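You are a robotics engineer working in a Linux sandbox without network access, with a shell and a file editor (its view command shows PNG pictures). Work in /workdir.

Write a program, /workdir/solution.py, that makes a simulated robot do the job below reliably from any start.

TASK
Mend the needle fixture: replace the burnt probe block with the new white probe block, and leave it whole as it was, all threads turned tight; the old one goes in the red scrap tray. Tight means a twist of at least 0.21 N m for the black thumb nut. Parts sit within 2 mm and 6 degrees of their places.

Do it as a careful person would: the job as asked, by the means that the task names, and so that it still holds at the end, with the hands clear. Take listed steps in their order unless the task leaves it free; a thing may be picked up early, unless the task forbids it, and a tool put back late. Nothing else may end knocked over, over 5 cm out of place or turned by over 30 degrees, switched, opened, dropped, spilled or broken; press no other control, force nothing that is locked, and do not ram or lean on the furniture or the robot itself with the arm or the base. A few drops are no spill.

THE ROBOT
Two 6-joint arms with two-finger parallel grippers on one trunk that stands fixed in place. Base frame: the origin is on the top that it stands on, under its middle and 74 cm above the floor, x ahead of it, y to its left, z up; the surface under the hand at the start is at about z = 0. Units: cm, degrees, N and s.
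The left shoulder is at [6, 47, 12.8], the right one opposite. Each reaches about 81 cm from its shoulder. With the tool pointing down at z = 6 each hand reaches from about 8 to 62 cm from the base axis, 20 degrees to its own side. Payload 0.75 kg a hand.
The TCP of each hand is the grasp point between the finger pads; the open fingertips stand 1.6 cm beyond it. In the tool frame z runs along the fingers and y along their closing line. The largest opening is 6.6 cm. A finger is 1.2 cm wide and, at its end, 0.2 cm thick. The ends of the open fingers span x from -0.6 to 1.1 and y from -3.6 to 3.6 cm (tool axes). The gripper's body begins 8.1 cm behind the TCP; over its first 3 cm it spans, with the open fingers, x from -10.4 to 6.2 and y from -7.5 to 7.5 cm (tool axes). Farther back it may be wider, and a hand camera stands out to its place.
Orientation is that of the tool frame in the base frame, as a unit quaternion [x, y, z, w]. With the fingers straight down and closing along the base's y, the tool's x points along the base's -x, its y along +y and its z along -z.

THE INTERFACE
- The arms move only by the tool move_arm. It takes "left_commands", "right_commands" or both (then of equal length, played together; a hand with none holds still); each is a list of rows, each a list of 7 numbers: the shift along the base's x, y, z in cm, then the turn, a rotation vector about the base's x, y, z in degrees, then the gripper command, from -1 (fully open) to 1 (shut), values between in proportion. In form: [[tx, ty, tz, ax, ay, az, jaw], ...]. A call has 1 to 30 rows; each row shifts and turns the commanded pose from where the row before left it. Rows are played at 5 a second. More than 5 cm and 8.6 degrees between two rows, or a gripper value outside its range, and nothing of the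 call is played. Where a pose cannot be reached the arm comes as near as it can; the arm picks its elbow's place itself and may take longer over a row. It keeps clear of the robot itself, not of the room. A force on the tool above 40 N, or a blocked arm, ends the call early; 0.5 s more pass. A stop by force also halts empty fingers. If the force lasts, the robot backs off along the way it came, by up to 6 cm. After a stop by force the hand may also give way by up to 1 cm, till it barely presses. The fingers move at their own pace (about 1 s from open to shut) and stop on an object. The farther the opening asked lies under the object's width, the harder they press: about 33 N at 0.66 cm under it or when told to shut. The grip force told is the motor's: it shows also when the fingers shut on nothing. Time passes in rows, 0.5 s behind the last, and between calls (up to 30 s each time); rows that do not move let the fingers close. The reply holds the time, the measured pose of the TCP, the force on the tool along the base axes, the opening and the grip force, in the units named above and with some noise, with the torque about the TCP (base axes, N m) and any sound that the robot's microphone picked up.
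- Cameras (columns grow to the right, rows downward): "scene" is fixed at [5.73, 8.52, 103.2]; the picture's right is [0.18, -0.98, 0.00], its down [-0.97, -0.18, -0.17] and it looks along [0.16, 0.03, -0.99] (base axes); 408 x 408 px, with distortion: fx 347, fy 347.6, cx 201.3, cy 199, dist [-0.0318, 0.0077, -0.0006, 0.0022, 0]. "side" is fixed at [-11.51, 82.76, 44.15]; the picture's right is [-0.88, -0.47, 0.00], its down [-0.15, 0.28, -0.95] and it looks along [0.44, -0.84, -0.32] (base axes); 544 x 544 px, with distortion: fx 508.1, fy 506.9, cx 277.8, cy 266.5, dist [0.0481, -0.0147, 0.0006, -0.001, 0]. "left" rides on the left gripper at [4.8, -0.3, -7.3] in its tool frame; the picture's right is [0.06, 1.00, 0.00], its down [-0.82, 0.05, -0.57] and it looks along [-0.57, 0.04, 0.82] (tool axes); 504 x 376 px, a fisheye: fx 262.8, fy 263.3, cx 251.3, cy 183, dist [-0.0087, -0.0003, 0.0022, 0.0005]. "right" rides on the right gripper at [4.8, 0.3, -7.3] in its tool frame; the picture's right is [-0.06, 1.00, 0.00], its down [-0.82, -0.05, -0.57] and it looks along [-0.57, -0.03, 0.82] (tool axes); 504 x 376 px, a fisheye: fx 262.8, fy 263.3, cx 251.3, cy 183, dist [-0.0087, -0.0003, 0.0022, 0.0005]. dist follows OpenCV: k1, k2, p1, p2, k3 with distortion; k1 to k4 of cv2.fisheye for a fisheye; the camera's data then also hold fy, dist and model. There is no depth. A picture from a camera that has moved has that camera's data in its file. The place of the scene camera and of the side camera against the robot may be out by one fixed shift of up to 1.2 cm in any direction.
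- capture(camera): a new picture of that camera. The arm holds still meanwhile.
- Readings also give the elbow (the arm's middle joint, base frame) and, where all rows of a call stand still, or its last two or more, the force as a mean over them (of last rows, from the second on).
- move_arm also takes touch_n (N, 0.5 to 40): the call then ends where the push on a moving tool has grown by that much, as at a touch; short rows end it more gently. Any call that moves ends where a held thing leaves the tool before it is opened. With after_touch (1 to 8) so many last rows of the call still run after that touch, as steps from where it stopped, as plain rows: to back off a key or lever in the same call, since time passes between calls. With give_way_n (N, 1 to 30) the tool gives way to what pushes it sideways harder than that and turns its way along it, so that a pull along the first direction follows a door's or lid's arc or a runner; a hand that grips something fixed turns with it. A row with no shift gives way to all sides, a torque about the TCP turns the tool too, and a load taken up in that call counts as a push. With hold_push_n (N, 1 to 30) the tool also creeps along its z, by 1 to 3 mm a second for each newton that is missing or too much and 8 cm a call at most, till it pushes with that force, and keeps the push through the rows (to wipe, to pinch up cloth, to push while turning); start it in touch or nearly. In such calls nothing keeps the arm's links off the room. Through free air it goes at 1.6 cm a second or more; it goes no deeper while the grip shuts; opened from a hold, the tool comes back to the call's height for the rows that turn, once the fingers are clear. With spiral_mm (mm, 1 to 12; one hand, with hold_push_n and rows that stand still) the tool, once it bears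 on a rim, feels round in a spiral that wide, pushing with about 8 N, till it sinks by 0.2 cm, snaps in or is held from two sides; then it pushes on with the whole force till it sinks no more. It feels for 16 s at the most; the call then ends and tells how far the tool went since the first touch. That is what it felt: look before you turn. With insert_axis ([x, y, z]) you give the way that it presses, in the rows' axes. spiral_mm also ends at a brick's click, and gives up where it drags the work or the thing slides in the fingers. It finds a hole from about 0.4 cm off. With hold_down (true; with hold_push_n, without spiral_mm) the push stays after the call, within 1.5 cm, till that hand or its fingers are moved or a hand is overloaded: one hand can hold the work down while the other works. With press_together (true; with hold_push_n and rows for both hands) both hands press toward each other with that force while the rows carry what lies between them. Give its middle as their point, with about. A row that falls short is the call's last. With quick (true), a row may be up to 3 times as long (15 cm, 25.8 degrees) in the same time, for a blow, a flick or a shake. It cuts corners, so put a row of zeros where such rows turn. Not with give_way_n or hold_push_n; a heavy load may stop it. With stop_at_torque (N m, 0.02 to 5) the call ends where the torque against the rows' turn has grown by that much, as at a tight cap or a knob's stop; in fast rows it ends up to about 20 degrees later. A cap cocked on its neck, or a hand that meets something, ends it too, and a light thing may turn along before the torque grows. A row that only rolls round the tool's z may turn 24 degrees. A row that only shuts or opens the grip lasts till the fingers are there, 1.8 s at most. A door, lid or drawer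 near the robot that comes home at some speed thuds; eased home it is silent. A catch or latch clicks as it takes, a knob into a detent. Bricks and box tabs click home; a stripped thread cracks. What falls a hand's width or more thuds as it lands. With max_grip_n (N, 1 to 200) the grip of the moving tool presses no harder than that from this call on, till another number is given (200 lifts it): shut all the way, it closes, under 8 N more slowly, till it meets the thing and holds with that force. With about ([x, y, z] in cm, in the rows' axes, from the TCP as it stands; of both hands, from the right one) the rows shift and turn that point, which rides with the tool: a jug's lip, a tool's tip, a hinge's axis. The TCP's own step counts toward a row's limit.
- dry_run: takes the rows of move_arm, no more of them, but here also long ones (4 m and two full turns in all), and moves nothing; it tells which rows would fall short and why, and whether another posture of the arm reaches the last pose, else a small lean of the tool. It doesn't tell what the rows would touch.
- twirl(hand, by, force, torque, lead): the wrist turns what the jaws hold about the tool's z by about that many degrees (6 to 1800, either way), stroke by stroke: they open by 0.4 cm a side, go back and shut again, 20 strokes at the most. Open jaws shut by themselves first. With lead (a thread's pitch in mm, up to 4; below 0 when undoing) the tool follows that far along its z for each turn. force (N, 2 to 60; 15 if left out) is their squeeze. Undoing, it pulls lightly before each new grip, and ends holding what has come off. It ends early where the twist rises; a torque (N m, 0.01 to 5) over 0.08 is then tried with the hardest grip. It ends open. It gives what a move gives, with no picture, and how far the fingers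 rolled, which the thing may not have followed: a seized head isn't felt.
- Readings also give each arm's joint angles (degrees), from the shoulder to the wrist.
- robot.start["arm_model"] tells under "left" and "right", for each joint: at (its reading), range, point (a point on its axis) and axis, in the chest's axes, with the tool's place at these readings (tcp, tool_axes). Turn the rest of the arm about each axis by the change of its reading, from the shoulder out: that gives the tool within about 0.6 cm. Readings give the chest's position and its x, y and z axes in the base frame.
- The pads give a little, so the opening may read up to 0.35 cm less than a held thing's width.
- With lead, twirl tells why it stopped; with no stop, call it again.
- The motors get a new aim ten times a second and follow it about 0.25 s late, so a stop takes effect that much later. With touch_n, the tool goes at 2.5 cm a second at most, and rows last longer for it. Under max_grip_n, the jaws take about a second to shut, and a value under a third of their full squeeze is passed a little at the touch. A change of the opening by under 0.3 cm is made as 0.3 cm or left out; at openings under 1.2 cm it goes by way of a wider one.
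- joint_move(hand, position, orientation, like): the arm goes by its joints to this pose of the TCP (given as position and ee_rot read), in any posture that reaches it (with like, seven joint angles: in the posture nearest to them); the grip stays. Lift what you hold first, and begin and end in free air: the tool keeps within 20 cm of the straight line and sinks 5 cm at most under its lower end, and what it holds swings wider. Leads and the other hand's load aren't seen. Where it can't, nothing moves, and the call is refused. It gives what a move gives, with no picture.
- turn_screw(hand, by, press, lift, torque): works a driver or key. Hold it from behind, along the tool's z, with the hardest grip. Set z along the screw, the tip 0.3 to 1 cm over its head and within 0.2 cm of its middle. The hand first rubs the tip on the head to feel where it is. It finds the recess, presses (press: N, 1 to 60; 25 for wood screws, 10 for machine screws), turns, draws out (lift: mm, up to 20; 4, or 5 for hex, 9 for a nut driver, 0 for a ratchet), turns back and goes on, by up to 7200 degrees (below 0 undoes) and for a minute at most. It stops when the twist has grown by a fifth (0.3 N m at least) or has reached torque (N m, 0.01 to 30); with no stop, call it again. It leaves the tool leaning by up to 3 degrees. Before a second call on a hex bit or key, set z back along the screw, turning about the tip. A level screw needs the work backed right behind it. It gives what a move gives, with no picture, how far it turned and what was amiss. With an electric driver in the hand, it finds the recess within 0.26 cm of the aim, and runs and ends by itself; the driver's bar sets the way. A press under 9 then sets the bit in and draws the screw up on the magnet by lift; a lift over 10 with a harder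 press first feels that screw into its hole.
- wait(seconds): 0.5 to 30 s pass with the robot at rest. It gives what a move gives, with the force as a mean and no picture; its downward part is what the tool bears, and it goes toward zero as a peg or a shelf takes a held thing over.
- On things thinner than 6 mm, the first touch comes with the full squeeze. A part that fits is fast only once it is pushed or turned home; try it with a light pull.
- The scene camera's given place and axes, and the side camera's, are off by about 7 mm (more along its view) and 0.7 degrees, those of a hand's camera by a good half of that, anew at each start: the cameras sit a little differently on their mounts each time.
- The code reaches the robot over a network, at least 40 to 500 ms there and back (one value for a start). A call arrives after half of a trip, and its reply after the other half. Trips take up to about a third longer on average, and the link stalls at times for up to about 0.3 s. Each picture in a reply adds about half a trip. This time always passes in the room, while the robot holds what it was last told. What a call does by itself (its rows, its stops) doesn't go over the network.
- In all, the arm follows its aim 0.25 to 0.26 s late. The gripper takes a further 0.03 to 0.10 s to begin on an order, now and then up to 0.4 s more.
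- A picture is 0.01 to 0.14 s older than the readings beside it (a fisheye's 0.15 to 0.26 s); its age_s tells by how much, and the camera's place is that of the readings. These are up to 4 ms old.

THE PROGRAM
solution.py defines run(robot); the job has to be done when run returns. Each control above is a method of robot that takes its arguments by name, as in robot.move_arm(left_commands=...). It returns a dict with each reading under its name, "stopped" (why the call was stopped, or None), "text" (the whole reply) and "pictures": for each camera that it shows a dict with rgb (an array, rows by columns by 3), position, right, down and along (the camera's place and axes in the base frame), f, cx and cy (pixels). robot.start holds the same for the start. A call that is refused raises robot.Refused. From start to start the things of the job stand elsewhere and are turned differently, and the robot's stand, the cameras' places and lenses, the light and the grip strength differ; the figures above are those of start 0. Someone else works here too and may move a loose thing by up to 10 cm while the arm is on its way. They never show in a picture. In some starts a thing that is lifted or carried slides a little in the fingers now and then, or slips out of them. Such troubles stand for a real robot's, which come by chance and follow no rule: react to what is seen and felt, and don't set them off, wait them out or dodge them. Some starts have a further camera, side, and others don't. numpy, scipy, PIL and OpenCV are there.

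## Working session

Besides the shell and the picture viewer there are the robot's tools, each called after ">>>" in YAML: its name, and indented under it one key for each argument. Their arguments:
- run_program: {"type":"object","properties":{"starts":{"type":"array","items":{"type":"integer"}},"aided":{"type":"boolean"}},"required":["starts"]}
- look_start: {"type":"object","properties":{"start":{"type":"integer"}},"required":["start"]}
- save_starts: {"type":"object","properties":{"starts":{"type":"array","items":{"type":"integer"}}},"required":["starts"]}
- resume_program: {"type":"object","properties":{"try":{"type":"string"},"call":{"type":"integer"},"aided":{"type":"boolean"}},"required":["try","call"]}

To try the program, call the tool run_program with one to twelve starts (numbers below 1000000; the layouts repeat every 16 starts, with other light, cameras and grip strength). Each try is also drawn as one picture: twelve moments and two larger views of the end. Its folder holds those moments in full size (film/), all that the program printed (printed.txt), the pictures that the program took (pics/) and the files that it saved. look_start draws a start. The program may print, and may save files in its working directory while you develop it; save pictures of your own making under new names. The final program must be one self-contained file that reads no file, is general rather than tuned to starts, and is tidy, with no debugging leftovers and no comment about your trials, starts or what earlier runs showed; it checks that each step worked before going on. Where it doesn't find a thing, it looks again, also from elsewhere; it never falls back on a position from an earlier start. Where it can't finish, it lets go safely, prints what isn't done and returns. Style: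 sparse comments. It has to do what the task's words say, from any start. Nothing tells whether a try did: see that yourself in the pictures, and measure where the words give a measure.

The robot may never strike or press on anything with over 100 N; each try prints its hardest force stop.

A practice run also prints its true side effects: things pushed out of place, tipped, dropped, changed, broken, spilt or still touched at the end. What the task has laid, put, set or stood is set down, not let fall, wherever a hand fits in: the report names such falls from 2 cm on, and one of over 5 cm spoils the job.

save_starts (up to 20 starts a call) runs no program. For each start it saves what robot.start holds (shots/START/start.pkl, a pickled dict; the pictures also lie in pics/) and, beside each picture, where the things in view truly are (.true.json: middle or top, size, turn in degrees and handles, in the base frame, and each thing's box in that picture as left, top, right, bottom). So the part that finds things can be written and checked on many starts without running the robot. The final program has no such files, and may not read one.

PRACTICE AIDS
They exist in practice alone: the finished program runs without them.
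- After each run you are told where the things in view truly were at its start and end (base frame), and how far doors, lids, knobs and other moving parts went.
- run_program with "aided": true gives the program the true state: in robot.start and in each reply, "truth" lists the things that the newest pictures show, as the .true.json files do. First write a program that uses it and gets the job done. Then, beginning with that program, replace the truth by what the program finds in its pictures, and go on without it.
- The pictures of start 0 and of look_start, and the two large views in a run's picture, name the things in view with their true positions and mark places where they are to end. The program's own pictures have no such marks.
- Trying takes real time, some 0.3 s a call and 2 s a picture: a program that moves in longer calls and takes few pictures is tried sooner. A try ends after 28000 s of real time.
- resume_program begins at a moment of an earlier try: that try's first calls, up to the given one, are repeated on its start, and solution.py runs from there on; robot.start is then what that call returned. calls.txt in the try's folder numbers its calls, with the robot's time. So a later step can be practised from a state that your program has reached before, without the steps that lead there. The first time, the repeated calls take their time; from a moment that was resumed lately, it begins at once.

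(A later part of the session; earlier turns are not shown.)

```bash
cd /workdir; sed -n 1,440p dev/job.py
```

```text
TRAVEL = 0.75
# twists as read, which takes in up to 0.09 N m of the wrist's friction
TIGHT, FIRM = 0.32, 0.36
MAST_BERTH = 16
WORKPLACE, FARTHEST = np.array([22, 0]), 44


class Stuck(Exception):
    """The job can't be finished."""


class Part:
    """A part that is 'seated' in the fixture, 'held', 'lying' about, 'lost' or 'scrapped'."""

    def __init__(self, name, shape, pattern, seat, size, hold, width, state):
        self.name, self.shape, self.pattern, self.seat = name, shape, pattern, seat
        self.size, self.hold, self.width, self.state = np.array(size), hold, width, state
        self.round = size[0] == size[1]
        self.gape = min(OPENING, width + (1.2 if self.round else 1.5))
        self.pose, self.turn, self.measured, self.home = None, 0.0, False, None

    def box(self):
        return level(self.pose), *self.size[:2], self.pose[2, 3] + self.size @ np.abs(self.pose[2, :3])

    def outline(self):
        n = int(self.size[0]) + 1
        return np.array([[x, y, 0] for x in np.linspace(-1, 1, n) * self.size[0] for y in (-self.size[1], self.size[1])])


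def hand_points(width):
    """Points on the outside of the fingers and the gripper's body, in the tool frame."""
    w = width / 2
    side = np.array([[0.9, w + 0.3, 1.6], [-0.5, w + 0.3, 1.6], [1.3, w + 1.2, -0.6], [-1.1, w + 1.2, -0.6], [1.8, w + 2.3, -2.5],
                     [-1.8, w + 2.3, -2.5], [2.4, w + 4.2, -4], [-2.4, w + 4.2, -4]]
                    + [[x, 7.5, -8.1] for x in (-10.4, -6, -2, 2, 6.2)] + [[x, y, -8.1] for x in (-10.4, 7.5) for y in (0, 3.7)])
    return np.vstack([side, side * [1, -1, 1]])


def outside(P, box):
    """How far points lie beside and above an upright box."""
    pose, half_x, half_y, height = box
    Q = apply(inv(pose), P)
    return np.linalg.norm(np.maximum(np.abs(Q[..., :2]) - [half_x, half_y], 0), axis=-1), P[..., 2] - height


def room(P, boxes):
    """Least distance between the boxes and each set of points."""
    gaps = (outside(P, box) for box in boxes)
    return np.min([np.hypot(beside, np.maximum(above, 0)).min(-1) for beside, above in gaps], axis=0)


def perched(T):
    """Whether a part with this pose lies on something other than the table alone."""
    return T[2, 3] > 0.9 or lean(T) > 4


def placed(points, spots, yaw):
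    return spots[:, None] + points @ rot([0, 0, yaw]).T


class Job:
    def __init__(self, link):
        self.link = link
        self.arms = [Arm(link, hand) for hand in ('left', 'right')]
        for arm in self.arms:
            f = arm.calibrate(View(link.start['pictures'][arm.hand]))
            note('calibrate', f.count, f.share)
        self.arm = None
        pocket = flat(0, 0, POCKET_FLOOR, 0)
        self.nuts = [Part('thumb nut', nut_shape(), NUT_PATTERN, flat(end * STUD_X, 0, NUT_SEAT, 0), (1.5, 1.5, 1.6), 2.2, 2.87, 'seated')
                     for end in (-1, 1)]
        self.plate = Part('guide plate', add_plate(Shape(), 0), PLATE_PATTERN, flat(0, 0, BASE_TOP, 0), (10, 2.7, 2.6), 2.4, 5.35, 'seated')
        self.old = Part('burnt block', block_shape(), BURNT_PATTERN, pocket, (1.8, 1.3, 4.1), 3.3, 2.5, 'seated')
        self.new = Part('white block', block_shape(), WHITE_PATTERN, pocket, (1.8, 1.3, 4.1), 3.3, 2.5, 'lost')
        self.parts = self.nuts + [self.plate, self.old, self.new]
        self.fixture = self.tray = self.table = None
        self.scene_shift = np.zeros(3)
        self.undisturbed, self.loosened = set(), False

    # Moving about

    def obstacles(self, but=None):
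        boxes = [(np.eye(4), 4.5, 4.5, 9), (np.eye(4), 2.5, 2.5, 100)]
        if self.fixture is not None:
            boxes += [(level(self.fixture), 11, 5.2, 3.3), (level(self.fixture), 10.3, 2.7, 8)]
        if self.tray is not None and but != 'tray':
            boxes.append((self.tray, 6.5, 5, 4.5 if self.old.state == 'scrapped' else 2.8))
        return boxes + [part.box() for part in self.parts if part.state == 'lying' and part is not but]

    def clear_height(self, T):
        """The least height at which the hand and its load pass over everything at this place."""
        arm = self.arm
        points = hand_points(arm.width)
        if arm.held:
            points = np.vstack([points, apply(arm.in_hand, arm.held.outline())])
        P = apply(T, points)
        rises = [1.8 - P[:, 2].min()]
        for box in self.obstacles()[2:]:
            beside, above = outside(P, box)
            rises += list(1.0 - above[beside < 2])
        return T[2, 3] + max(rises)

    def travel(self, goal):
        """Goes to a pose over the things on the table and round the camera mast."""
        arm = self.arm
        goal, here = arm.within_reach(goal), arm.pose

        def outward(T):
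            T = arm.eased(T, 20, max(12 - T[2, 3], 0))
            T[:2, 3] *= max(1, MAST_BERTH / np.linalg.norm(T[:2, 3]))
            return T

        path = [here] + arm.line(goal, 2.5)
        if np.linalg.norm(gap(goal, here) * [1, 1, 0, 0, 0, 15]) > 5:
            path = [here] + stepped([here] + [outward(T) for T in path[1:]] + [goal])
        need = np.array([max(T[2, 3], self.clear_height(T)) for T in path])
        xy = np.array([T[:2, 3] for T in path])
        heights = (need - 1.5 * np.linalg.norm(xy[:, None] - xy, axis=2)).max(1)
        path = stepped([here] + [raised(T, z - T[2, 3]) for T, z in zip(path, heights)] + [goal])
        if path:
            arm.follow(path)

    def look_from(self, p, roll=0):
        self.travel(self.arm.eased(self.arm.facing(p, roll)))
        return Sight(self.arm)

    def park(self):
        if self.arm:
            self.travel(self.arm.facing([28, self.arm.side * 43, 17]))
        self.arm = None

    def use(self, arm):
        if self.arm not in (None, arm):
            self.park()
        self.arm = arm
        return arm

    def nearest(self, T):
        return min(self.arms, key=lambda arm: arm.distance(T[:3, 3]))

    # Looking

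    def scene(self):
        """Takes the hands out of the way and looks from above."""
        self.park()
        view = View(self.link.capture(camera='scene')['pictures']['scene'])
        return view, flat(*self.scene_shift, 0) @ view.given

    def scene_search(self, view, eye, part):
        bare = BareTable(view, eye)
        found = [(T, score, bare.around(T[:3, 3], 4.5)) for T, score in search(view, eye, part.pattern, WORKPLACE, 42, keep=8)]
        found = [f for f in found if part is self.plate or (f[2] > 0.3 and not self.taken(f[0], part))]
        return [f[0] for f in sorted(found, key=lambda f: -f[1] - 0.5 * f[2])]

    def sweep(self, pattern):
        """Yields what the hands' cameras find of a pattern, all over the table."""
        for x, y in ((24, 27), (22, 9), (10, 21), (22, -9), (24, -27), (10, -21)):
            self.use(self.nearest(flat(x, y, 0, 0)))
            sight = self.look_from([x, y, 17])
            yield from (T for T, score in search(sight.view, sight.eye, pattern, np.array([x, y]), 14, sight.mask, 1) if score > 0.4)

    def spot(self, pattern, name, picture):
        found = search(*picture, pattern, WORKPLACE, 42)
        pose = found[0][0] if found else next(self.sweep(pattern), None)
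        if pose is None:
            raise Snag(f'the {name} is not to be seen')
        return pose

    def taken(self, T, part):
        """Whether something else is known to stand at this place."""
        return any(outside(T[:3, 3], box)[0] < 0.7 for box in self.obstacles(part))

    def survey(self):
        for arm in self.arms:
            self.use(arm)
        view, eye = self.scene()
        self.fixture = self.spot(SHUT_PATTERN, 'fixture', (view, eye))
        self.tray = self.spot(TRAY_PATTERN, 'scrap tray', (view, eye))
        from_above = self.fixture
        for arm in sorted(self.arms, key=lambda arm: -arm.distance(self.fixture[:3, 3])):
            self.use(arm)
            self.study_fixture()
        shift = np.r_[self.fixture[:2, 3] - from_above[:2, 3], 0]
        if np.linalg.norm(shift) < 4:
            self.scene_shift = self.scene_shift + shift
            self.tray, eye = flat(*shift, 0) @ self.tray, flat(*shift, 0) @ eye
        self.table = BareTable(view, eye)
        for T in self.scene_search(view, eye, self.new)[:1]:
            self.new.pose, self.new.state = T, 'lying'
        note('survey', self.fixture, self.tray, self.new.pose, self.scene_shift)

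    def study_fixture(self):
        """Looks at the fixture from a few places, which also shows how the arm's readings are off."""
        arm, seen = self.arm, 0
        for back, z, roll in ((3, 16, 0), (10, 12, 25), (6, 19, -30), (0, 14, 70)):
            p = self.fixture[:3, 3]
            way = arm.bearing(p)
            seen += self.see_fixture(self.look_from([p[0] - back * np.cos(way), p[1] - back * np.sin(way), z], roll))
            if seen == 2:
                return
        if not seen:
            self.fixture = self.alike(self.spot(self.fixture_patterns()[0], 'fixture', self.scene()))
            self.use(arm)
            raise Snag('the fixture was not where it was expected')

    def fixture_patterns(self):
        return {'seated': [SHUT_PATTERN], 'lost': [OPEN_PATTERN, SHUT_PATTERN]}.get(self.plate.state, [OPEN_PATTERN])

    def occluders(self, sight):
        arm = sight.arm
        return [(arm.held.shape, inv(arm.mount) @ arm.in_hand)] if arm.held else []

    def alike(self, T):
        """The fixture looks much the same turned half round; this picks the way it is known to stand."""
        return min((T, T @ flat(0, 0, 0, np.pi)), key=lambda T: abs(wrap(yaw_of(T) - yaw_of(self.fixture))))

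    def see_fixture(self, sight):
        arm, shut = sight.arm, self.plate.state in ('seated', 'lost')
        known, others = arm.cov is not None, self.occluders(sight)
        sigma = [0.7, 0.7, 0.1, 0.004, 0.004, 0.05] if known else [2, 2, 2, 0.08, 0.08, 0.1]

        def guesses():
            hand = flat(*arm.pose[:2, 3], 0, 0)
            for play in (0, 0.08, -0.08) if known else ():
                yield hand @ flat(0, 0, 0, play) @ inv(hand) @ self.fixture
            for pattern in self.fixture_patterns():
                for T, _ in search(sight.view, sight.eye, pattern, self.fixture[:2, 3], 13, sight.mask, 2):
                    yield self.alike(T)

        fits = []
        for guess in guesses():
            T = inv(sight.eye) @ guess
            shape = fixture_shape(shut, self.plate.state == 'lost')
            f = locate(sight.view, shape, T, sigma, sight.mask, others, 22 if known else 30)
            if shut and self.loosened:
                f = fit(sight.view, fixture_shape(shut, True), T, sigma, sight.mask, others, (5, 3, 2, 2), start=f.pose)
            if f.share > 0.65 and f.count > (40 if known else 80):
                fits.append(f)
                if f.share > 0.8:
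                    break
            note('SEE POOR', f.count, f.share)
        if fits:
            f = max(fits, key=lambda f: f.count * f.share)
            e = arm.learn(f.pose, arm.hand in self.undisturbed)
            self.undisturbed.add(arm.hand)
            self.fixture = sight.eye @ f.pose
            note('see', f.count, f.share, dg(e), self.fixture, f.spread[:3])
        return bool(fits)

    def look_at_fixture(self):
        sight = Sight(self.arm)
        if self.arm.held:
            self.see_held(sight)
        if not self.see_fixture(sight):
            raise Snag('the fixture is not in sight')
        return sight

    def see_held(self, sight):
        """Measures how the load sits in the fingers."""
        arm, part = sight.arm, sight.arm.held
        if abs(arm.width - part.width) > 0.45:
            raise Snag(f'the {part.name} is not in the fingers')
        guess, pivot = inv(arm.mount) @ arm.in_hand, (part.hold - 1) * Z
        pitch = 0.06 if part is self.plate else 0.001
        f = locate(sight.view, part.shape, guess, [0.4, 0.2, 0.4, 0.001, pitch, 0.004], sight.mask, reach=16, pivot=pivot)
        if f.share < 0.8:
            tipped = locate(sight.view, part.shape, guess, [0.6, 0.1, 0.6, 0.01, 0.2, 0.01], sight.mask, reach=24, pivot=pivot)
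            note('tipped', f.share, tipped.share)
            f = tipped if tipped.share > f.share + 0.1 and tipped.count > f.count else f
        note('held', f.count, f.share, dg(gap(inv(arm.mount @ f.pose), downward([0, 0, part.hold], part.turn))))
        if f.share < 0.5 or lean(arm.mount @ f.pose) > 20 or abs(apply(arm.mount @ f.pose, pivot)[1]) > 0.25:
            raise Snag(f'the {part.name} has shifted in the fingers')
        arm.in_hand = arm.mount @ f.pose

    def see_seated(self, sight, part, rises):
        """Where a part sits against its seat on the fixture, or None where it isn't seen there."""
        seat = inv(sight.eye) @ self.fixture @ part.seat
        sigma = [0.12, 0.12, 1.5, 0.002, 0.002, 0.002] if part.round else [0.15, 0.15, 1.5, 0.02, 0.02, 0.02]
        fits = [fit(sight.view, part.shape, seat, sigma, sight.mask, reaches=(6, 4, 3, 2, 2), start=seat @ flat(0, 0, z, 0))
                for z in rises]
        if max(f.share for f in fits) < 0.7:
            fits += [locate(sight.view, part.shape, seat @ flat(0, 0, z, 0), [0.4, 0.4, 0.15] + sigma[3:], sight.mask, reach=14) for z in rises]
        f = max(fits, key=lambda f: f.count * f.share)
        note('seated', f.count, f.share, dg(gap(inv(seat) @ f.pose, np.eye(4))))
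        return (inv(seat) @ f.pose)[:3, 3] if f.share > 0.55 and f.count > 20 else None

    def fit_small(self, sight, part):
        """A nut or a block that stands on the table."""
        view, eye = sight.view, sight.eye
        found = search(view, eye, part.pattern, part.pose[:2, 3], 14, sight.mask, 4)
        found.sort(key=lambda c: 0.01 * np.linalg.norm(c[0][:2, 3] - part.pose[:2, 3]) - c[1])
        sigma = [1.5, 1.5, 0.4, 0.025, 0.025, 0.01 if part.round else 0.3]
        for T in [part.pose] * part.measured + [T for T, _ in found]:
            if self.taken(T, part):
                continue
            fits = []
            for turn in [0] if part.round or T is part.pose else turns(180, 22.5):
                guess = flat(*T[:2, 3], 0, yaw_of(part.pose) + turn)
                fits.append(locate(view, part.shape, inv(eye) @ guess, sigma, sight.mask, reach=16))
                if fits[-1].share > 0.9:
                    break
            f = max(fits, key=lambda f: f.share * f.count)
            note('small', part.name, f.count, f.share, eye @ f.pose)
            if f.share > 0.7 and f.count > 30:
                return f
        return None

    def fit_loose_plate(self, sight):
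        """The plate on the table or, after a slip, slanting on top of other things."""
        view, eye, plate = sight.view, sight.eye, self.plate
        slants = [(0, 0), (0, 0.14), (0, -0.14), (0, 0.3), (0, -0.3), (0.35, 0), (-0.35, 0)]

        def guesses():
            if plate.measured:
                yield plate.pose
            for rise in (0, 3, 5.5, 1.5, 7):
                for T, _ in search(view, eye, (PLATE_HEIGHT + rise, *plate.pattern[1:]), plate.pose[:2, 3], 14, sight.mask, 2):
                    T = flat(*T[:2, 3], rise, yaw_of(plate.pose) + wrap(2 * (yaw_of(T) - yaw_of(plate.pose))) / 2)
                    yield from (T @ nudge(np.array([0, 0, 0, *slant, 0]), PLATE_HEIGHT * Z) for slant in slants[:7 if rise else 1])

        best = None
        for T in guesses():
            sigma = [1.5, 1.5, 1, 0.2, 0.15, 0.3] if perched(T) else [1.5, 1.5, 0.4, 0.025, 0.025, 0.3]
            f = locate(view, plate.shape, inv(eye) @ T, sigma, sight.mask, reach=16, pivot=PLATE_HEIGHT * Z)
            least = best.share if best else 0.82 if perched(eye @ f.pose) else 0.7
            # a plate on its back fits as one that is sunk into the table
            if f.count > 60 and f.share > least and (eye @ f.pose)[2, 3] > -0.8:
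                best = f
                note('plate', f.count, f.share, eye @ f.pose)
                if f.share > 0.85:
                    break
        return best

    def see_loose(self, sight, part):
        """Looks for a part round where it was last known, and updates its pose."""
        f = self.fit_loose_plate(sight) if part is self.plate else self.fit_small(sight, part)
        if f:
            part.pose, part.state, part.measured = sight.eye @ f.pose, 'lying', True
            if part is not self.plate or not perched(part.pose):
                part.pose = raised(level(part.pose), part.pose[2, 3])
        return bool(f)

    def see_scrapped(self, sight):
        found = search(sight.view, sight.eye, SCRAP_PATTERN, self.tray[:2, 3], 5, sight.mask, 2)
        note('scrapped?', [(apply(inv(self.tray), T[:3, 3]), score) for T, score in found])
        return any(score > 0.5 and outside(T[:3, 3], (self.tray, 4.9, 3.4, 0))[0] == 0 for T, score in found)

    def find(self, part):
        """Looks for a part from ever farther away."""
        part.state, last = 'lost', part.pose
        if part is not self.plate and last is not None and outside(last[:3, 3], (self.fixture @ part.seat, 0, 0, 0))[0] < 3:
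            self.use(self.nearest(self.fixture @ part.seat)).grip(OPENING)
            if self.see_seated(self.over_seat(part, 4, 0 if part.round else None), part, (0, 0.4, 0.8)) is not None:
                part.state = 'seated'
                return

        def guesses():
            if last is not None:
                yield from ((last, roll) for roll in (0, 120, -120))
            yield from ((T, 0) for T in self.scene_search(*self.scene(), part)[:3])
            yield from ((T, 0) for T in self.sweep(part.pattern) if part is self.plate or not self.taken(T, part))

        for T, roll in guesses():
            if T[0, 3] > FARTHEST:
                continue
            self.use(self.arm if self.arm and self.arm.reaches(T[:3, 3]) else self.nearest(T))
            sight = self.look_from([*T[:2, 3], 18 if part is self.plate else 15], roll)
            if part is self.old and outside(T[:3, 3], (self.tray, 6.5, 5, 0))[0] < 4 and self.see_scrapped(sight):
                part.state = 'scrapped'
                return
            part.pose, part.measured = T, False
            if self.see_loose(sight, part):
                return
            part.pose = last
        raise Snag(f'the {part.name} is not to be seen')

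    def see_tray(self):
        """Updates the tray's pose; tells whether its ends were in sight as well as its sides."""
        arm = self.arm
        sight = Sight(arm)
        self.see_held(sight)
        found = [T for T, _ in search(sight.view, sight.eye, TRAY_PATTERN, self.tray[:2, 3], 13, sight.mask, 1)]
        for T in [self.tray] + found + [pose_of(self.tray[:3, :3], T[:3, 3]) for T in found]:
            f = locate(sight.view, tray_shape(), inv(sight.eye) @ T, [2, 2, 0.4, 0.02, 0.02, 0.2], sight.mask, self.occluders(sight), 40)
            note('tray', f.count, f.share, sight.eye @ f.pose, f.spread[:2])
            if f.share > 0.75 and f.count > 30:
                self.tray = level(sight.eye @ f.pose)
                return f.spread[:2].max() < 0.5
        self.tray = self.spot(TRAY_PATTERN, 'scrap tray', self.scene())
        self.use(arm)
        raise Snag('the tray was not where it was expected')

    # Taking up and setting down

    def free_spot(self, part, arms):
        """A pose on the bare table for the part, where these arms have room to grip it."""
        here = self.arm.pose @ self.arm.in_hand
        spots = np.array([[x, y, 0] for x in np.arange(4, 40, 1.0) for y in np.arange(-38, 38, 1.0)])
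        spots = spots[np.all([arm.reaches(spots + 12 * Z) & (arm.distance(spots) > 24) for arm in arms], 0)]
        boxes, best = self.obstacles(), (np.inf, None)
        cost = 0.1 * np.linalg.norm(spots[:, :2] - here[:2, 3], axis=1) + np.maximum(spots[:, 0] - self.fixture[0, 3] + 3, 0)
        cost += np.maximum(MAST_BERTH - np.linalg.norm(spots, axis=1), 0) + 2 * self.arm.cramp(spots + 11 * Z)
        if len(arms) == 1:
            cost += 10 * np.all([arm.distance(spots) < 60 for arm in self.arms], 0)
        hand = apply(downward([0, 0, part.hold], part.turn), hand_points(part.gape + 0.6))
        for turn in np.radians(np.arange(-90, 91, 15)):
            yaw = yaw_of(here) + turn
            foot = placed(part.outline(), spots, yaw)
            wide = placed(part.outline() * (1 + 2.5 / part.size) * [1, 1, 0], spots, yaw)
            space = np.minimum(room(foot, boxes), room(placed(hand, spots, yaw), boxes) + 0.5)
            roll = np.abs(wrap(yaw + part.turn - self.arm.bearing(spots)))
            total = cost + abs(turn) + 3 * np.maximum(4.5 - space, 0) ** 2 + 25 * (1 - self.table.at(wide).mean(1))
            total[(space < 1) | (roll > 2.4)] = np.inf
            if total.min() < best[0]:
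                best = total.min(), flat(*spots[total.argmin()], yaw)
        if best[1] is None:
            raise Stuck(f'there is no room on the table for the {part.name}')
        note('spot', part.name, best[0], best[1])
        return best[1]

    def grasp(self, arm, part):
        """The hand's pose and turn for taking a part off the table, or None where this arm can't."""
        if not arm.reaches(part.pose[:3, 3] + 7 * Z):
            return None
        p = part.pose[:3, 3]
        toward = -arm.shoulder @ (p[:2] - arm.shoulder) / arm.distance(p) ** 2
        if np.linalg.norm(arm.shoulder + np.clip(toward, 0, 1) * (p[:2] - arm.shoulder)) < 8:
            return None
        options = []
        for turn in heading(arm.pose) - yaw_of(part.pose) + turns(360, 30) if part.round else part.turn + turns(360, 180):
            T = part.pose @ downward([0, 0, part.hold], turn)
            space = room(apply(T, hand_points(part.gape)), self.obstacles(part))
            cost = abs(arm.roll(T) - arm.roll(arm.pose)) + 4 * max(2 - space, 0)
            if abs(arm.roll(T)) < 2.85:
                options.append((cost + 20 * (part is self.plate and turn != part.turn), turn, T))
        return min(options, key=lambda o: o[0])[1:]

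    def close_on(self, part, force=25):
        arm = self.arm
        arm.grip(0, max_grip_n=force)
```

```bash
cd /workdir; sed -n 441,875p dev/job.py
```

```text
        if abs(arm.width - part.width) > 0.45:
            raise Snag(f'the fingers missed the {part.name}')
        self.hold(part)

    def hold(self, part):
        if part.round:
            part.turn = 0.0
        self.arm.held, self.arm.in_hand, part.state = part, inv(downward([0, 0, part.hold], part.turn)), 'held'

    def pick(self, part):
        arm = self.arm
        arm.grip(min(OPENING, part.gape + 0.7))
        stages = [(12.5 - part.hold, 2.5), (part.size[2] + 2.3 - part.hold, 0.35), (0, 0.25)]

        def aim():
            grasp = self.grasp(arm, part)
            if grasp is None:
                raise Snag(f'the {part.name} is out of reach')
            part.turn, goal = grasp
            return arm.eased(goal @ flat(0, 0, -stages[stage][0], 0), 0 if stage else 4)

        stage = 0
        for _ in range(9):
            goal = aim()
            if stage == 0 or np.hypot(*gap(goal, arm.pose)[:2]) > 1.5:
                self.travel(goal)
            if stage:
                arm.settle(goal, 0.15, 0.15 if stage == 2 else 0.4, 1.5, 3)
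            if not self.see_loose(Sight(arm), part):
                part.state = 'lost'
                raise Snag(f'the {part.name} is not where it was')
            e = gap(aim(), arm.pose)
            miss = np.hypot(*e[:2]) + (0 if part.round else 2 * abs(e[5]))
            if miss < stages[stage][1]:
                stage += 1
            elif miss > 0.8:
                stage = min(stage, 1)
            if stage == len(stages):
                break
        else:
            raise Snag(f'the hand did not come to rest at the {part.name}')
        self.close_on(part, 30)
        if part is self.plate and perched(part.pose):
            bottom = part.box()[3] - PLATE_HEIGHT
            arm.move(raised(level(part.pose), bottom) @ inv(arm.in_hand), 0.4)
            self.lift_out(part, max(STUD_TOP + 1.8 - bottom, 0.9))
        else:
            arm.move(raised(arm.pose, 2), 0.7)
            self.see_held(Sight(arm))

    def bring_near(self, part, arm):
        """Has the other hand pass a part over by way of the table, where it is too far off for this one."""
        if part.state == 'lost':
            self.find(part)
        if part.state == 'lying' and self.grasp(arm, part) is None:
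            self.use(next(other for other in self.arms if other is not arm))
            self.pick(part)
        if part.state == 'held' and arm.held is not part:
            self.put(self.free_spot(part, self.arms))

    def take(self, part, arm):
        self.bring_near(part, arm)
        if part.state != 'held':
            self.use(arm)
            self.pick(part)

    def sink(self, goal, rest, wiggle=0.0):
        """Lowers the load in light steps, circling a little where it stalls; tells how far above `rest` it stays."""
        arm = self.arm
        above, stalls, step = arm.pose[2, 3] - goal[2, 3], 0, 0.75
        while stalls < (4 if wiggle else 2):
            depth = max(above - (0.45 if stalls else step), rest - 0.4)
            path = arm.line(raised(goal, depth), 0.3)
            if stalls and wiggle:
                path += [flat(*wiggle * stalls * np.array([np.cos(a), np.sin(a)]), 0, 0) @ path[-1] for a in turns(450, 45)] + path[-1:] * 2
            arm.follow(path, False)
            was, above = above, arm.pose[2, 3] - goal[2, 3]
            note('sink', stalls, depth, dg(gap(arm.pose, goal)), arm.force)
            if above < rest + 0.22 and depth < rest - 0.2:
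                break
            stalls, step = (stalls + 1, 0.75) if above > (was + depth) / 2 - 0.03 else (0, 1.0)
        return above - rest

    def let_go(self, state):
        arm, part = self.arm, self.arm.held
        part.pose, part.state, part.measured = level(arm.pose @ arm.in_hand), state, True
        arm.held = None
        arm.grip(part.gape)
        arm.move(raised(arm.pose, part.size[2] + 3.2 - part.hold), 1.0)

    def put(self, spot):
        arm, part = self.arm, self.arm.held
        self.travel(raised(spot, 2.5) @ inv(arm.in_hand))
        self.see_held(Sight(arm))
        arm.settle(raised(spot, 1) @ inv(arm.in_hand), 0.4, 0.5, 1.5, 2)
        if self.sink(spot @ inv(arm.in_hand), 0) > 0.8:
            self.table.block(spot[:2, 3], 5)
            raise Snag(f'something is in the way of the {part.name}')
        self.let_go('lying')
        if not self.see_loose(Sight(arm), part):
            part.state = 'lost'
            raise Snag(f'the {part.name} is not where it was put')

    def lay_down(self):
        """Sets the load down by touch alone."""
        part = self.arm.held
        goal = self.free_spot(part, [self.arm]) @ downward([0, 0, part.hold], part.turn)
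        self.travel(raised(goal, 4))
        self.sink(goal, 0)
        self.let_go('lost')

    # The steps of the job

    def over_seat(self, part, rise, roll=None):
        """Brings the hand over a part's seat and looks at the fixture."""
        arm = self.arm
        if roll is None:
            part.turn = min(turns(360, 180), key=lambda turn: abs(arm.roll(self.fixture @ downward([0, 0, 0], turn))))
        for z in (13.5, part.seat[2, 3] + part.hold + rise):
            p = apply(self.fixture, [part.seat[0, 3], 0, z])
            self.travel(downward(p, yaw_of(self.fixture) + part.turn) if roll is None else arm.facing(p, roll))
            if z == 13.5 and not self.see_fixture(Sight(arm)):
                self.study_fixture()
                raise Snag('the fixture was not in sight')
        return self.look_at_fixture()

    def centre_on(self, nut, offset):
        arm = self.arm
        goal = downward(apply(self.fixture @ nut.seat, offset + nut.hold * Z), heading(arm.pose))
        arm.settle(goal, 0.12, 0.25, 0.9, 3)
        arm.relax()
        note('centre', dg(gap(arm.pose, goal)), np.degrees(arm.slack))

    def see_nut(self, nut, about=None):
        rises = (0, 0.4, 0.8) if about is None else (about, about - 0.25, about + 0.25)
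        offset = self.see_seated(self.look_at_fixture(), nut, rises)
        if offset is None:
            raise Snag('the nut is not to be seen on its stud')
        return offset

    def turn_nut(self, nut, to, force=25, **options):
        self.undisturbed.clear()
        self.loosened = True
        stopped = self.arm.stroke(to, 0, max_grip_n=force, **options)
        note('turned', stopped, self.arm.force, self.arm.twist, self.arm.width, np.degrees(self.arm.joints[5]))
        if abs(self.arm.width - nut.width) > 0.45:
            raise Snag('the fingers missed the nut')
        return stopped

    def wind_back(self, nut, to):
        """Lets the nut go and turns the hand back, high enough to pass over the needles."""
        arm = self.arm
        arm.move(downward(arm.pose[:3, 3] + 1.1 * Z, heading(arm.pose)), 0.6, width=nut.gape)
        arm.stroke(to)

    def unscrew(self, nut):
        if nut.state == 'seated':
            arm = self.use(self.nearest(self.fixture @ nut.seat))
            arm.grip(nut.gape)
            self.over_seat(nut, 2.6, -ROLL)
            offset, free = self.see_nut(nut), 0
            if nut.home is None:
                nut.home = min(offset[2], 0.1)
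            for _ in range(16):
                self.centre_on(nut, offset)
                self.turn_nut(nut, ROLL)
                free += ramp(offset[2] - nut.home, TRAVEL - 0.3, TRAVEL - 0.05)
                if free > 1.8:
                    break
                self.wind_back(nut, -ROLL)
                offset = self.see_nut(nut, offset[2] + 0.1)
            else:
                raise Snag('the nut does not come undone')
            self.lift_out(nut, 1.8)
        self.set_aside(nut)

    def lift_out(self, part, by):
        arm = self.arm
        self.hold(part)
        self.undisturbed.clear()
        start = arm.pose
        for rise in np.arange(0.9, by + 0.1, 0.9):
            arm.move(raised(start, rise), 0.45)
            note('lift', arm.pose[2, 3] - start[2, 3], arm.force)
            if arm.force[2] < -13:
                arm.move(start, 0.45, False)
                arm.held, part.state = None, 'seated'
                raise Snag(f'the {part.name} is still fast')
        self.see_held(Sight(arm))

    def set_aside(self, part):
        if part.state == 'held':
            self.put(self.free_spot(part, [self.arm]))

    def take_out(self, part, by):
        arm = self.use(self.nearest(self.fixture))
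        arm.grip(part.gape)
        self.over_seat(part, 2.2)
        for rise in (1.2, 0):
            arm.settle(self.fixture @ part.seat @ downward([0, 0, part.hold + rise], part.turn), 0.1, 0.2, 1, 4)
            if rise:
                self.look_at_fixture()
        self.close_on(part, 30)
        self.lift_out(part, by)

    def remove_plate(self):
        if self.plate.state == 'seated':
            self.take_out(self.plate, 5.4)
        self.set_aside(self.plate)

    def tray_spot(self, arm):
        """The best pose in the tray for the burnt block from this arm, or None."""
        options = []
        for x in np.linspace(-2.7, 2.7, 5):
            for y in (-1.3, 0, 1.3):
                for turn in turns(360, 90):
                    T = self.tray @ downward([x, y, self.old.hold + 0.4], turn)
                    space = room(apply(T, hand_points(self.old.gape)), self.obstacles('tray'))
                    if arm.reaches(T[:3, 3] + 5 * Z) and abs(arm.roll(T)) < 2.6 and space > 1 and T[0, 3] + arm.side * T[1, 3] > 0:
                        cost = np.hypot(x, 2 * y) + 0.5 * abs(arm.roll(T) - arm.roll(arm.pose))
                        options.append((cost + 2 * max(4 - space, 0) + 2 * arm.cramp(T[:3, 3] + 4 * Z), T))
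        return min(options, key=lambda o: o[0])[1] if options else None

    def scrap_old(self):
        part = self.old
        if part.state == 'scrapped':
            return
        if part.state == 'seated':
            self.take_out(part, 2.7)
        first = self.arm or self.nearest(self.tray)
        arm = first if self.tray_spot(first) is not None else self.nearest(self.tray)
        self.take(part, arm)
        sure = False
        for high in (10.5, 14, 17, 12, 15, 10.5):
            goal, before = self.tray_spot(arm), self.tray
            if goal is None:
                raise Snag('the tray is out of reach')
            low = sure
            self.travel(raised(goal, 7.8 - goal[2, 3]) if low else arm.eased(raised(goal, high - goal[2, 3])))
            sure = self.see_tray() or (sure and np.hypot(*gap(self.tray, before)[:2]) < 1.5)
            if low and sure and np.all(np.abs(apply(inv(self.tray), arm.pose[:3, 3])[:2]) < [3.4, 1.9]):
                break
        else:
            raise Snag('the hand did not come to rest over the tray')
        goal = level(arm.pose @ arm.in_hand) @ inv(arm.in_hand)
        arm.move(raised(goal, 1.8), 0.8)
        if self.sink(goal, 0.4) > 0.8:
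            raise Snag('the burnt block did not reach the floor of the tray')
        self.let_go('scrapped')
        if not self.see_scrapped(Sight(arm)):
            part.state = 'lost'
            raise Snag('the burnt block is not to be seen in the tray')

    def seat_goal(self, part, rise):
        """The hand's pose that holds the load this far above its seat."""
        arm = self.arm
        target = self.fixture @ part.seat @ flat(0, 0, rise, 0)
        if part.round:
            return target @ flat(0, 0, 0, yaw_of(inv(target) @ arm.pose @ arm.in_hand)) @ inv(arm.in_hand)
        goals = [target @ flat(0, 0, 0, a) @ inv(arm.in_hand) for a in turns(360, 180)]
        if part is self.plate and abs(arm.roll(goals[0])) < 2.8:
            return goals[0]
        return min(goals, key=lambda T: abs(arm.roll(T)))

    def misfit(self, part):
        """How far the load's lower end lies beside its seat, and how far above."""
        P = inv(self.fixture @ part.seat) @ self.arm.pose @ self.arm.in_hand
        ends = np.array([[k * (0 if part.round else 0.88 * part.size[0]), 0, 0] for k in (-1, 1)])
        there = apply(P, ends * np.sign(P[0, 0]))
        return np.linalg.norm((there - ends)[:, :2], axis=1).max(), P[2, 3]

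    def line_up(self, part, rise, off):
        arm = self.arm
        for _ in range(6):
            goal = self.seat_goal(part, rise)
            arm.settle(goal, 0.6 * off, 0.2, 0.45 if part is self.plate else 0.9, 3)
            if part is self.plate:
                self.see_held(Sight(arm))
            else:
                self.look_at_fixture()
            beside, above = self.misfit(part)
            note('line up', beside, above, dg(gap(arm.pose, self.seat_goal(part, rise))))
            if beside < off and abs(above - rise) < 0.3:
                return

    def insert(self, part, entry, rest):
        """Lowers the load onto its seat, which it meets at the height `entry` and where it stops at `rest`."""
        arm = self.arm
        for _ in range(4):
            self.line_up(part, entry + 0.35, 0.1)
            self.undisturbed.clear()
            left = self.sink(self.seat_goal(part, 0), rest, 0.14)
            truth(arm)
            if left < 0.3:
                return
            arm.move(self.seat_goal(part, entry + 0.8), 0.7)
        raise Snag(f'the {part.name} does not go onto its seat')

    def check_seated(self, part):
        offset = self.see_seated(self.look_at_fixture(), part, (0, 0.5, 1.0))
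        if offset is None or offset[2] > 0.22:
            raise Snag(f'the {part.name} does not sit home')

    def sits_home(self, part):
        self.use(self.nearest(self.fixture)).grip(part.gape)
        offset = self.see_seated(self.over_seat(part, 4), part, (0, 0.5, 1.0))
        return offset is not None and offset[2] < 0.15

    def fit_new(self):
        part = self.new
        if part.state == 'seated':
            if self.sits_home(part):
                return
            self.take_out(part, 2.7)
        self.take(part, self.nearest(self.fixture))
        self.travel(self.seat_goal(part, 5))
        self.look_at_fixture()
        self.line_up(part, 3.2, 0.3)
        self.insert(part, BASE_TOP - POCKET_FLOOR, 0)
        self.let_go('seated')
        self.check_seated(part)

    def fit_plate(self):
        part = self.plate
        if part.state == 'seated':
            if self.sits_home(part):
                return
            self.take_out(part, 5.4)
        self.take(part, self.nearest(self.fixture))
        # the plate hides the fixture once it is over it
        self.travel(self.fixture @ flat(0, -7.5, 0, 0) @ inv(self.fixture) @ self.seat_goal(part, 5.2))
        self.look_at_fixture()
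        self.travel(self.seat_goal(part, 5.2))
        self.insert(part, STUD_TOP - BASE_TOP, 0)
        self.let_go('seated')
        self.check_seated(part)

    def tighten(self, nut, near):
        """One clockwise stroke, in small steps from where the twist rises; tells the greatest twist read."""
        arm, peak = self.arm, 0
        force = 200 if near else 25
        while arm.wrist > 8 - ROLL and self.turn_nut(nut, -ROLL, force, step=10 if near else 23, stop_at_torque=0.12):
            for k in range(9):
                if arm.wrist < -ROLL or (k > 2 and peak < 0.15):
                    break
                self.turn_nut(nut, arm.wrist - 5, 200, step=2.5)
                peak = max(peak, arm.twist)
                if peak > FIRM:
                    break
            if peak > 0.15:
                break
        return peak

    def screw_on(self, nut):
        arm = self.nearest(self.fixture @ nut.seat)
        if nut.state == 'seated':
            self.use(arm).grip(nut.gape)
            self.over_seat(nut, 2.6, ROLL)
        else:
            self.take(nut, arm)
            self.travel(arm.facing(apply(self.fixture @ nut.seat, [0, 0, nut.hold + 4]), ROLL))
            self.look_at_fixture()
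            self.insert(nut, STUD_TOP - NUT_SEAT, TRAVEL)
            arm.held, nut.state = None, 'seated'
            if np.hypot(*arm.in_hand[:2, 3]) < 0.25 and lean(arm.in_hand) < 3:
                self.turn_nut(nut, -ROLL)
            self.wind_back(nut, ROLL)
        offset = self.see_nut(nut)
        for _ in range(14):
            self.centre_on(nut, offset)
            peak = self.tighten(nut, offset[2] < 0.2)
            truth(arm)
            self.wind_back(nut, ROLL)
            offset = self.see_nut(nut, max(offset[2] - 0.1, 0))
            if peak > TIGHT and offset[2] > 0.28:
                self.unscrew(nut)
                raise Snag('the nut seized before it was down')
            if peak > TIGHT:
                print(f'nut tightened to {peak:.2f} N m as read')
                return
        raise Snag('the nut does not come tight')

    def fetch_new(self):
        self.bring_near(self.new, self.nearest(self.fixture))

    def steps(self):
        return ([('find the fixture and the tray', self.survey), ('find the white block', self.fetch_new)]
                + [('undo a nut', self.unscrew, nut) for nut in self.nuts]
                + [('lift the plate off', self.remove_plate), ('scrap the burnt block', self.scrap_old),
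                   ('fit the white block', self.fit_new), ('put the plate back', self.fit_plate)]
                + [('tighten a nut', self.screw_on, nut) for nut in self.nuts])

    # When something goes wrong

    def recover(self):
        """Gets the hand clear and finds out what became of its load."""
        arm = self.arm
        if arm is None:
            return
        part = arm.held
        if part and abs(arm.width - part.width) > 0.45:
            arm.held, part.state, part.pose = None, 'lost', level(arm.pose @ arm.in_hand)
            self.undisturbed.clear()
        if not arm.held and arm.jaw > 0.9:
            arm.grip(max(arm.width + 1.2, 4))
        arm.move(downward([*arm.pose[:2, 3], max(arm.pose[2, 3], 12)], heading(arm.pose)), 1.0)
        if arm.held:
            try:
                self.see_held(Sight(arm))
            except Snag:
                self.lay_down()
        for part in self.parts:
            if part.state == 'lost' and part.pose is not None:
                self.find(part)

    def attempt(self, step, *args):
        for tries in range(6):
            try:
                if tries:
                    self.recover()
                step(*args)
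                return True
            except (Snag, self.link.Refused) as snag:
                print(snag)
                note('SNAG', snag)
                truth(self.arm or self.arms[0])
            except Stuck as stuck:
                print(stuck)
                break
        return False

    def withdraw(self):
        if self.arm and self.arm.held:
            self.lay_down()
        self.park()
```

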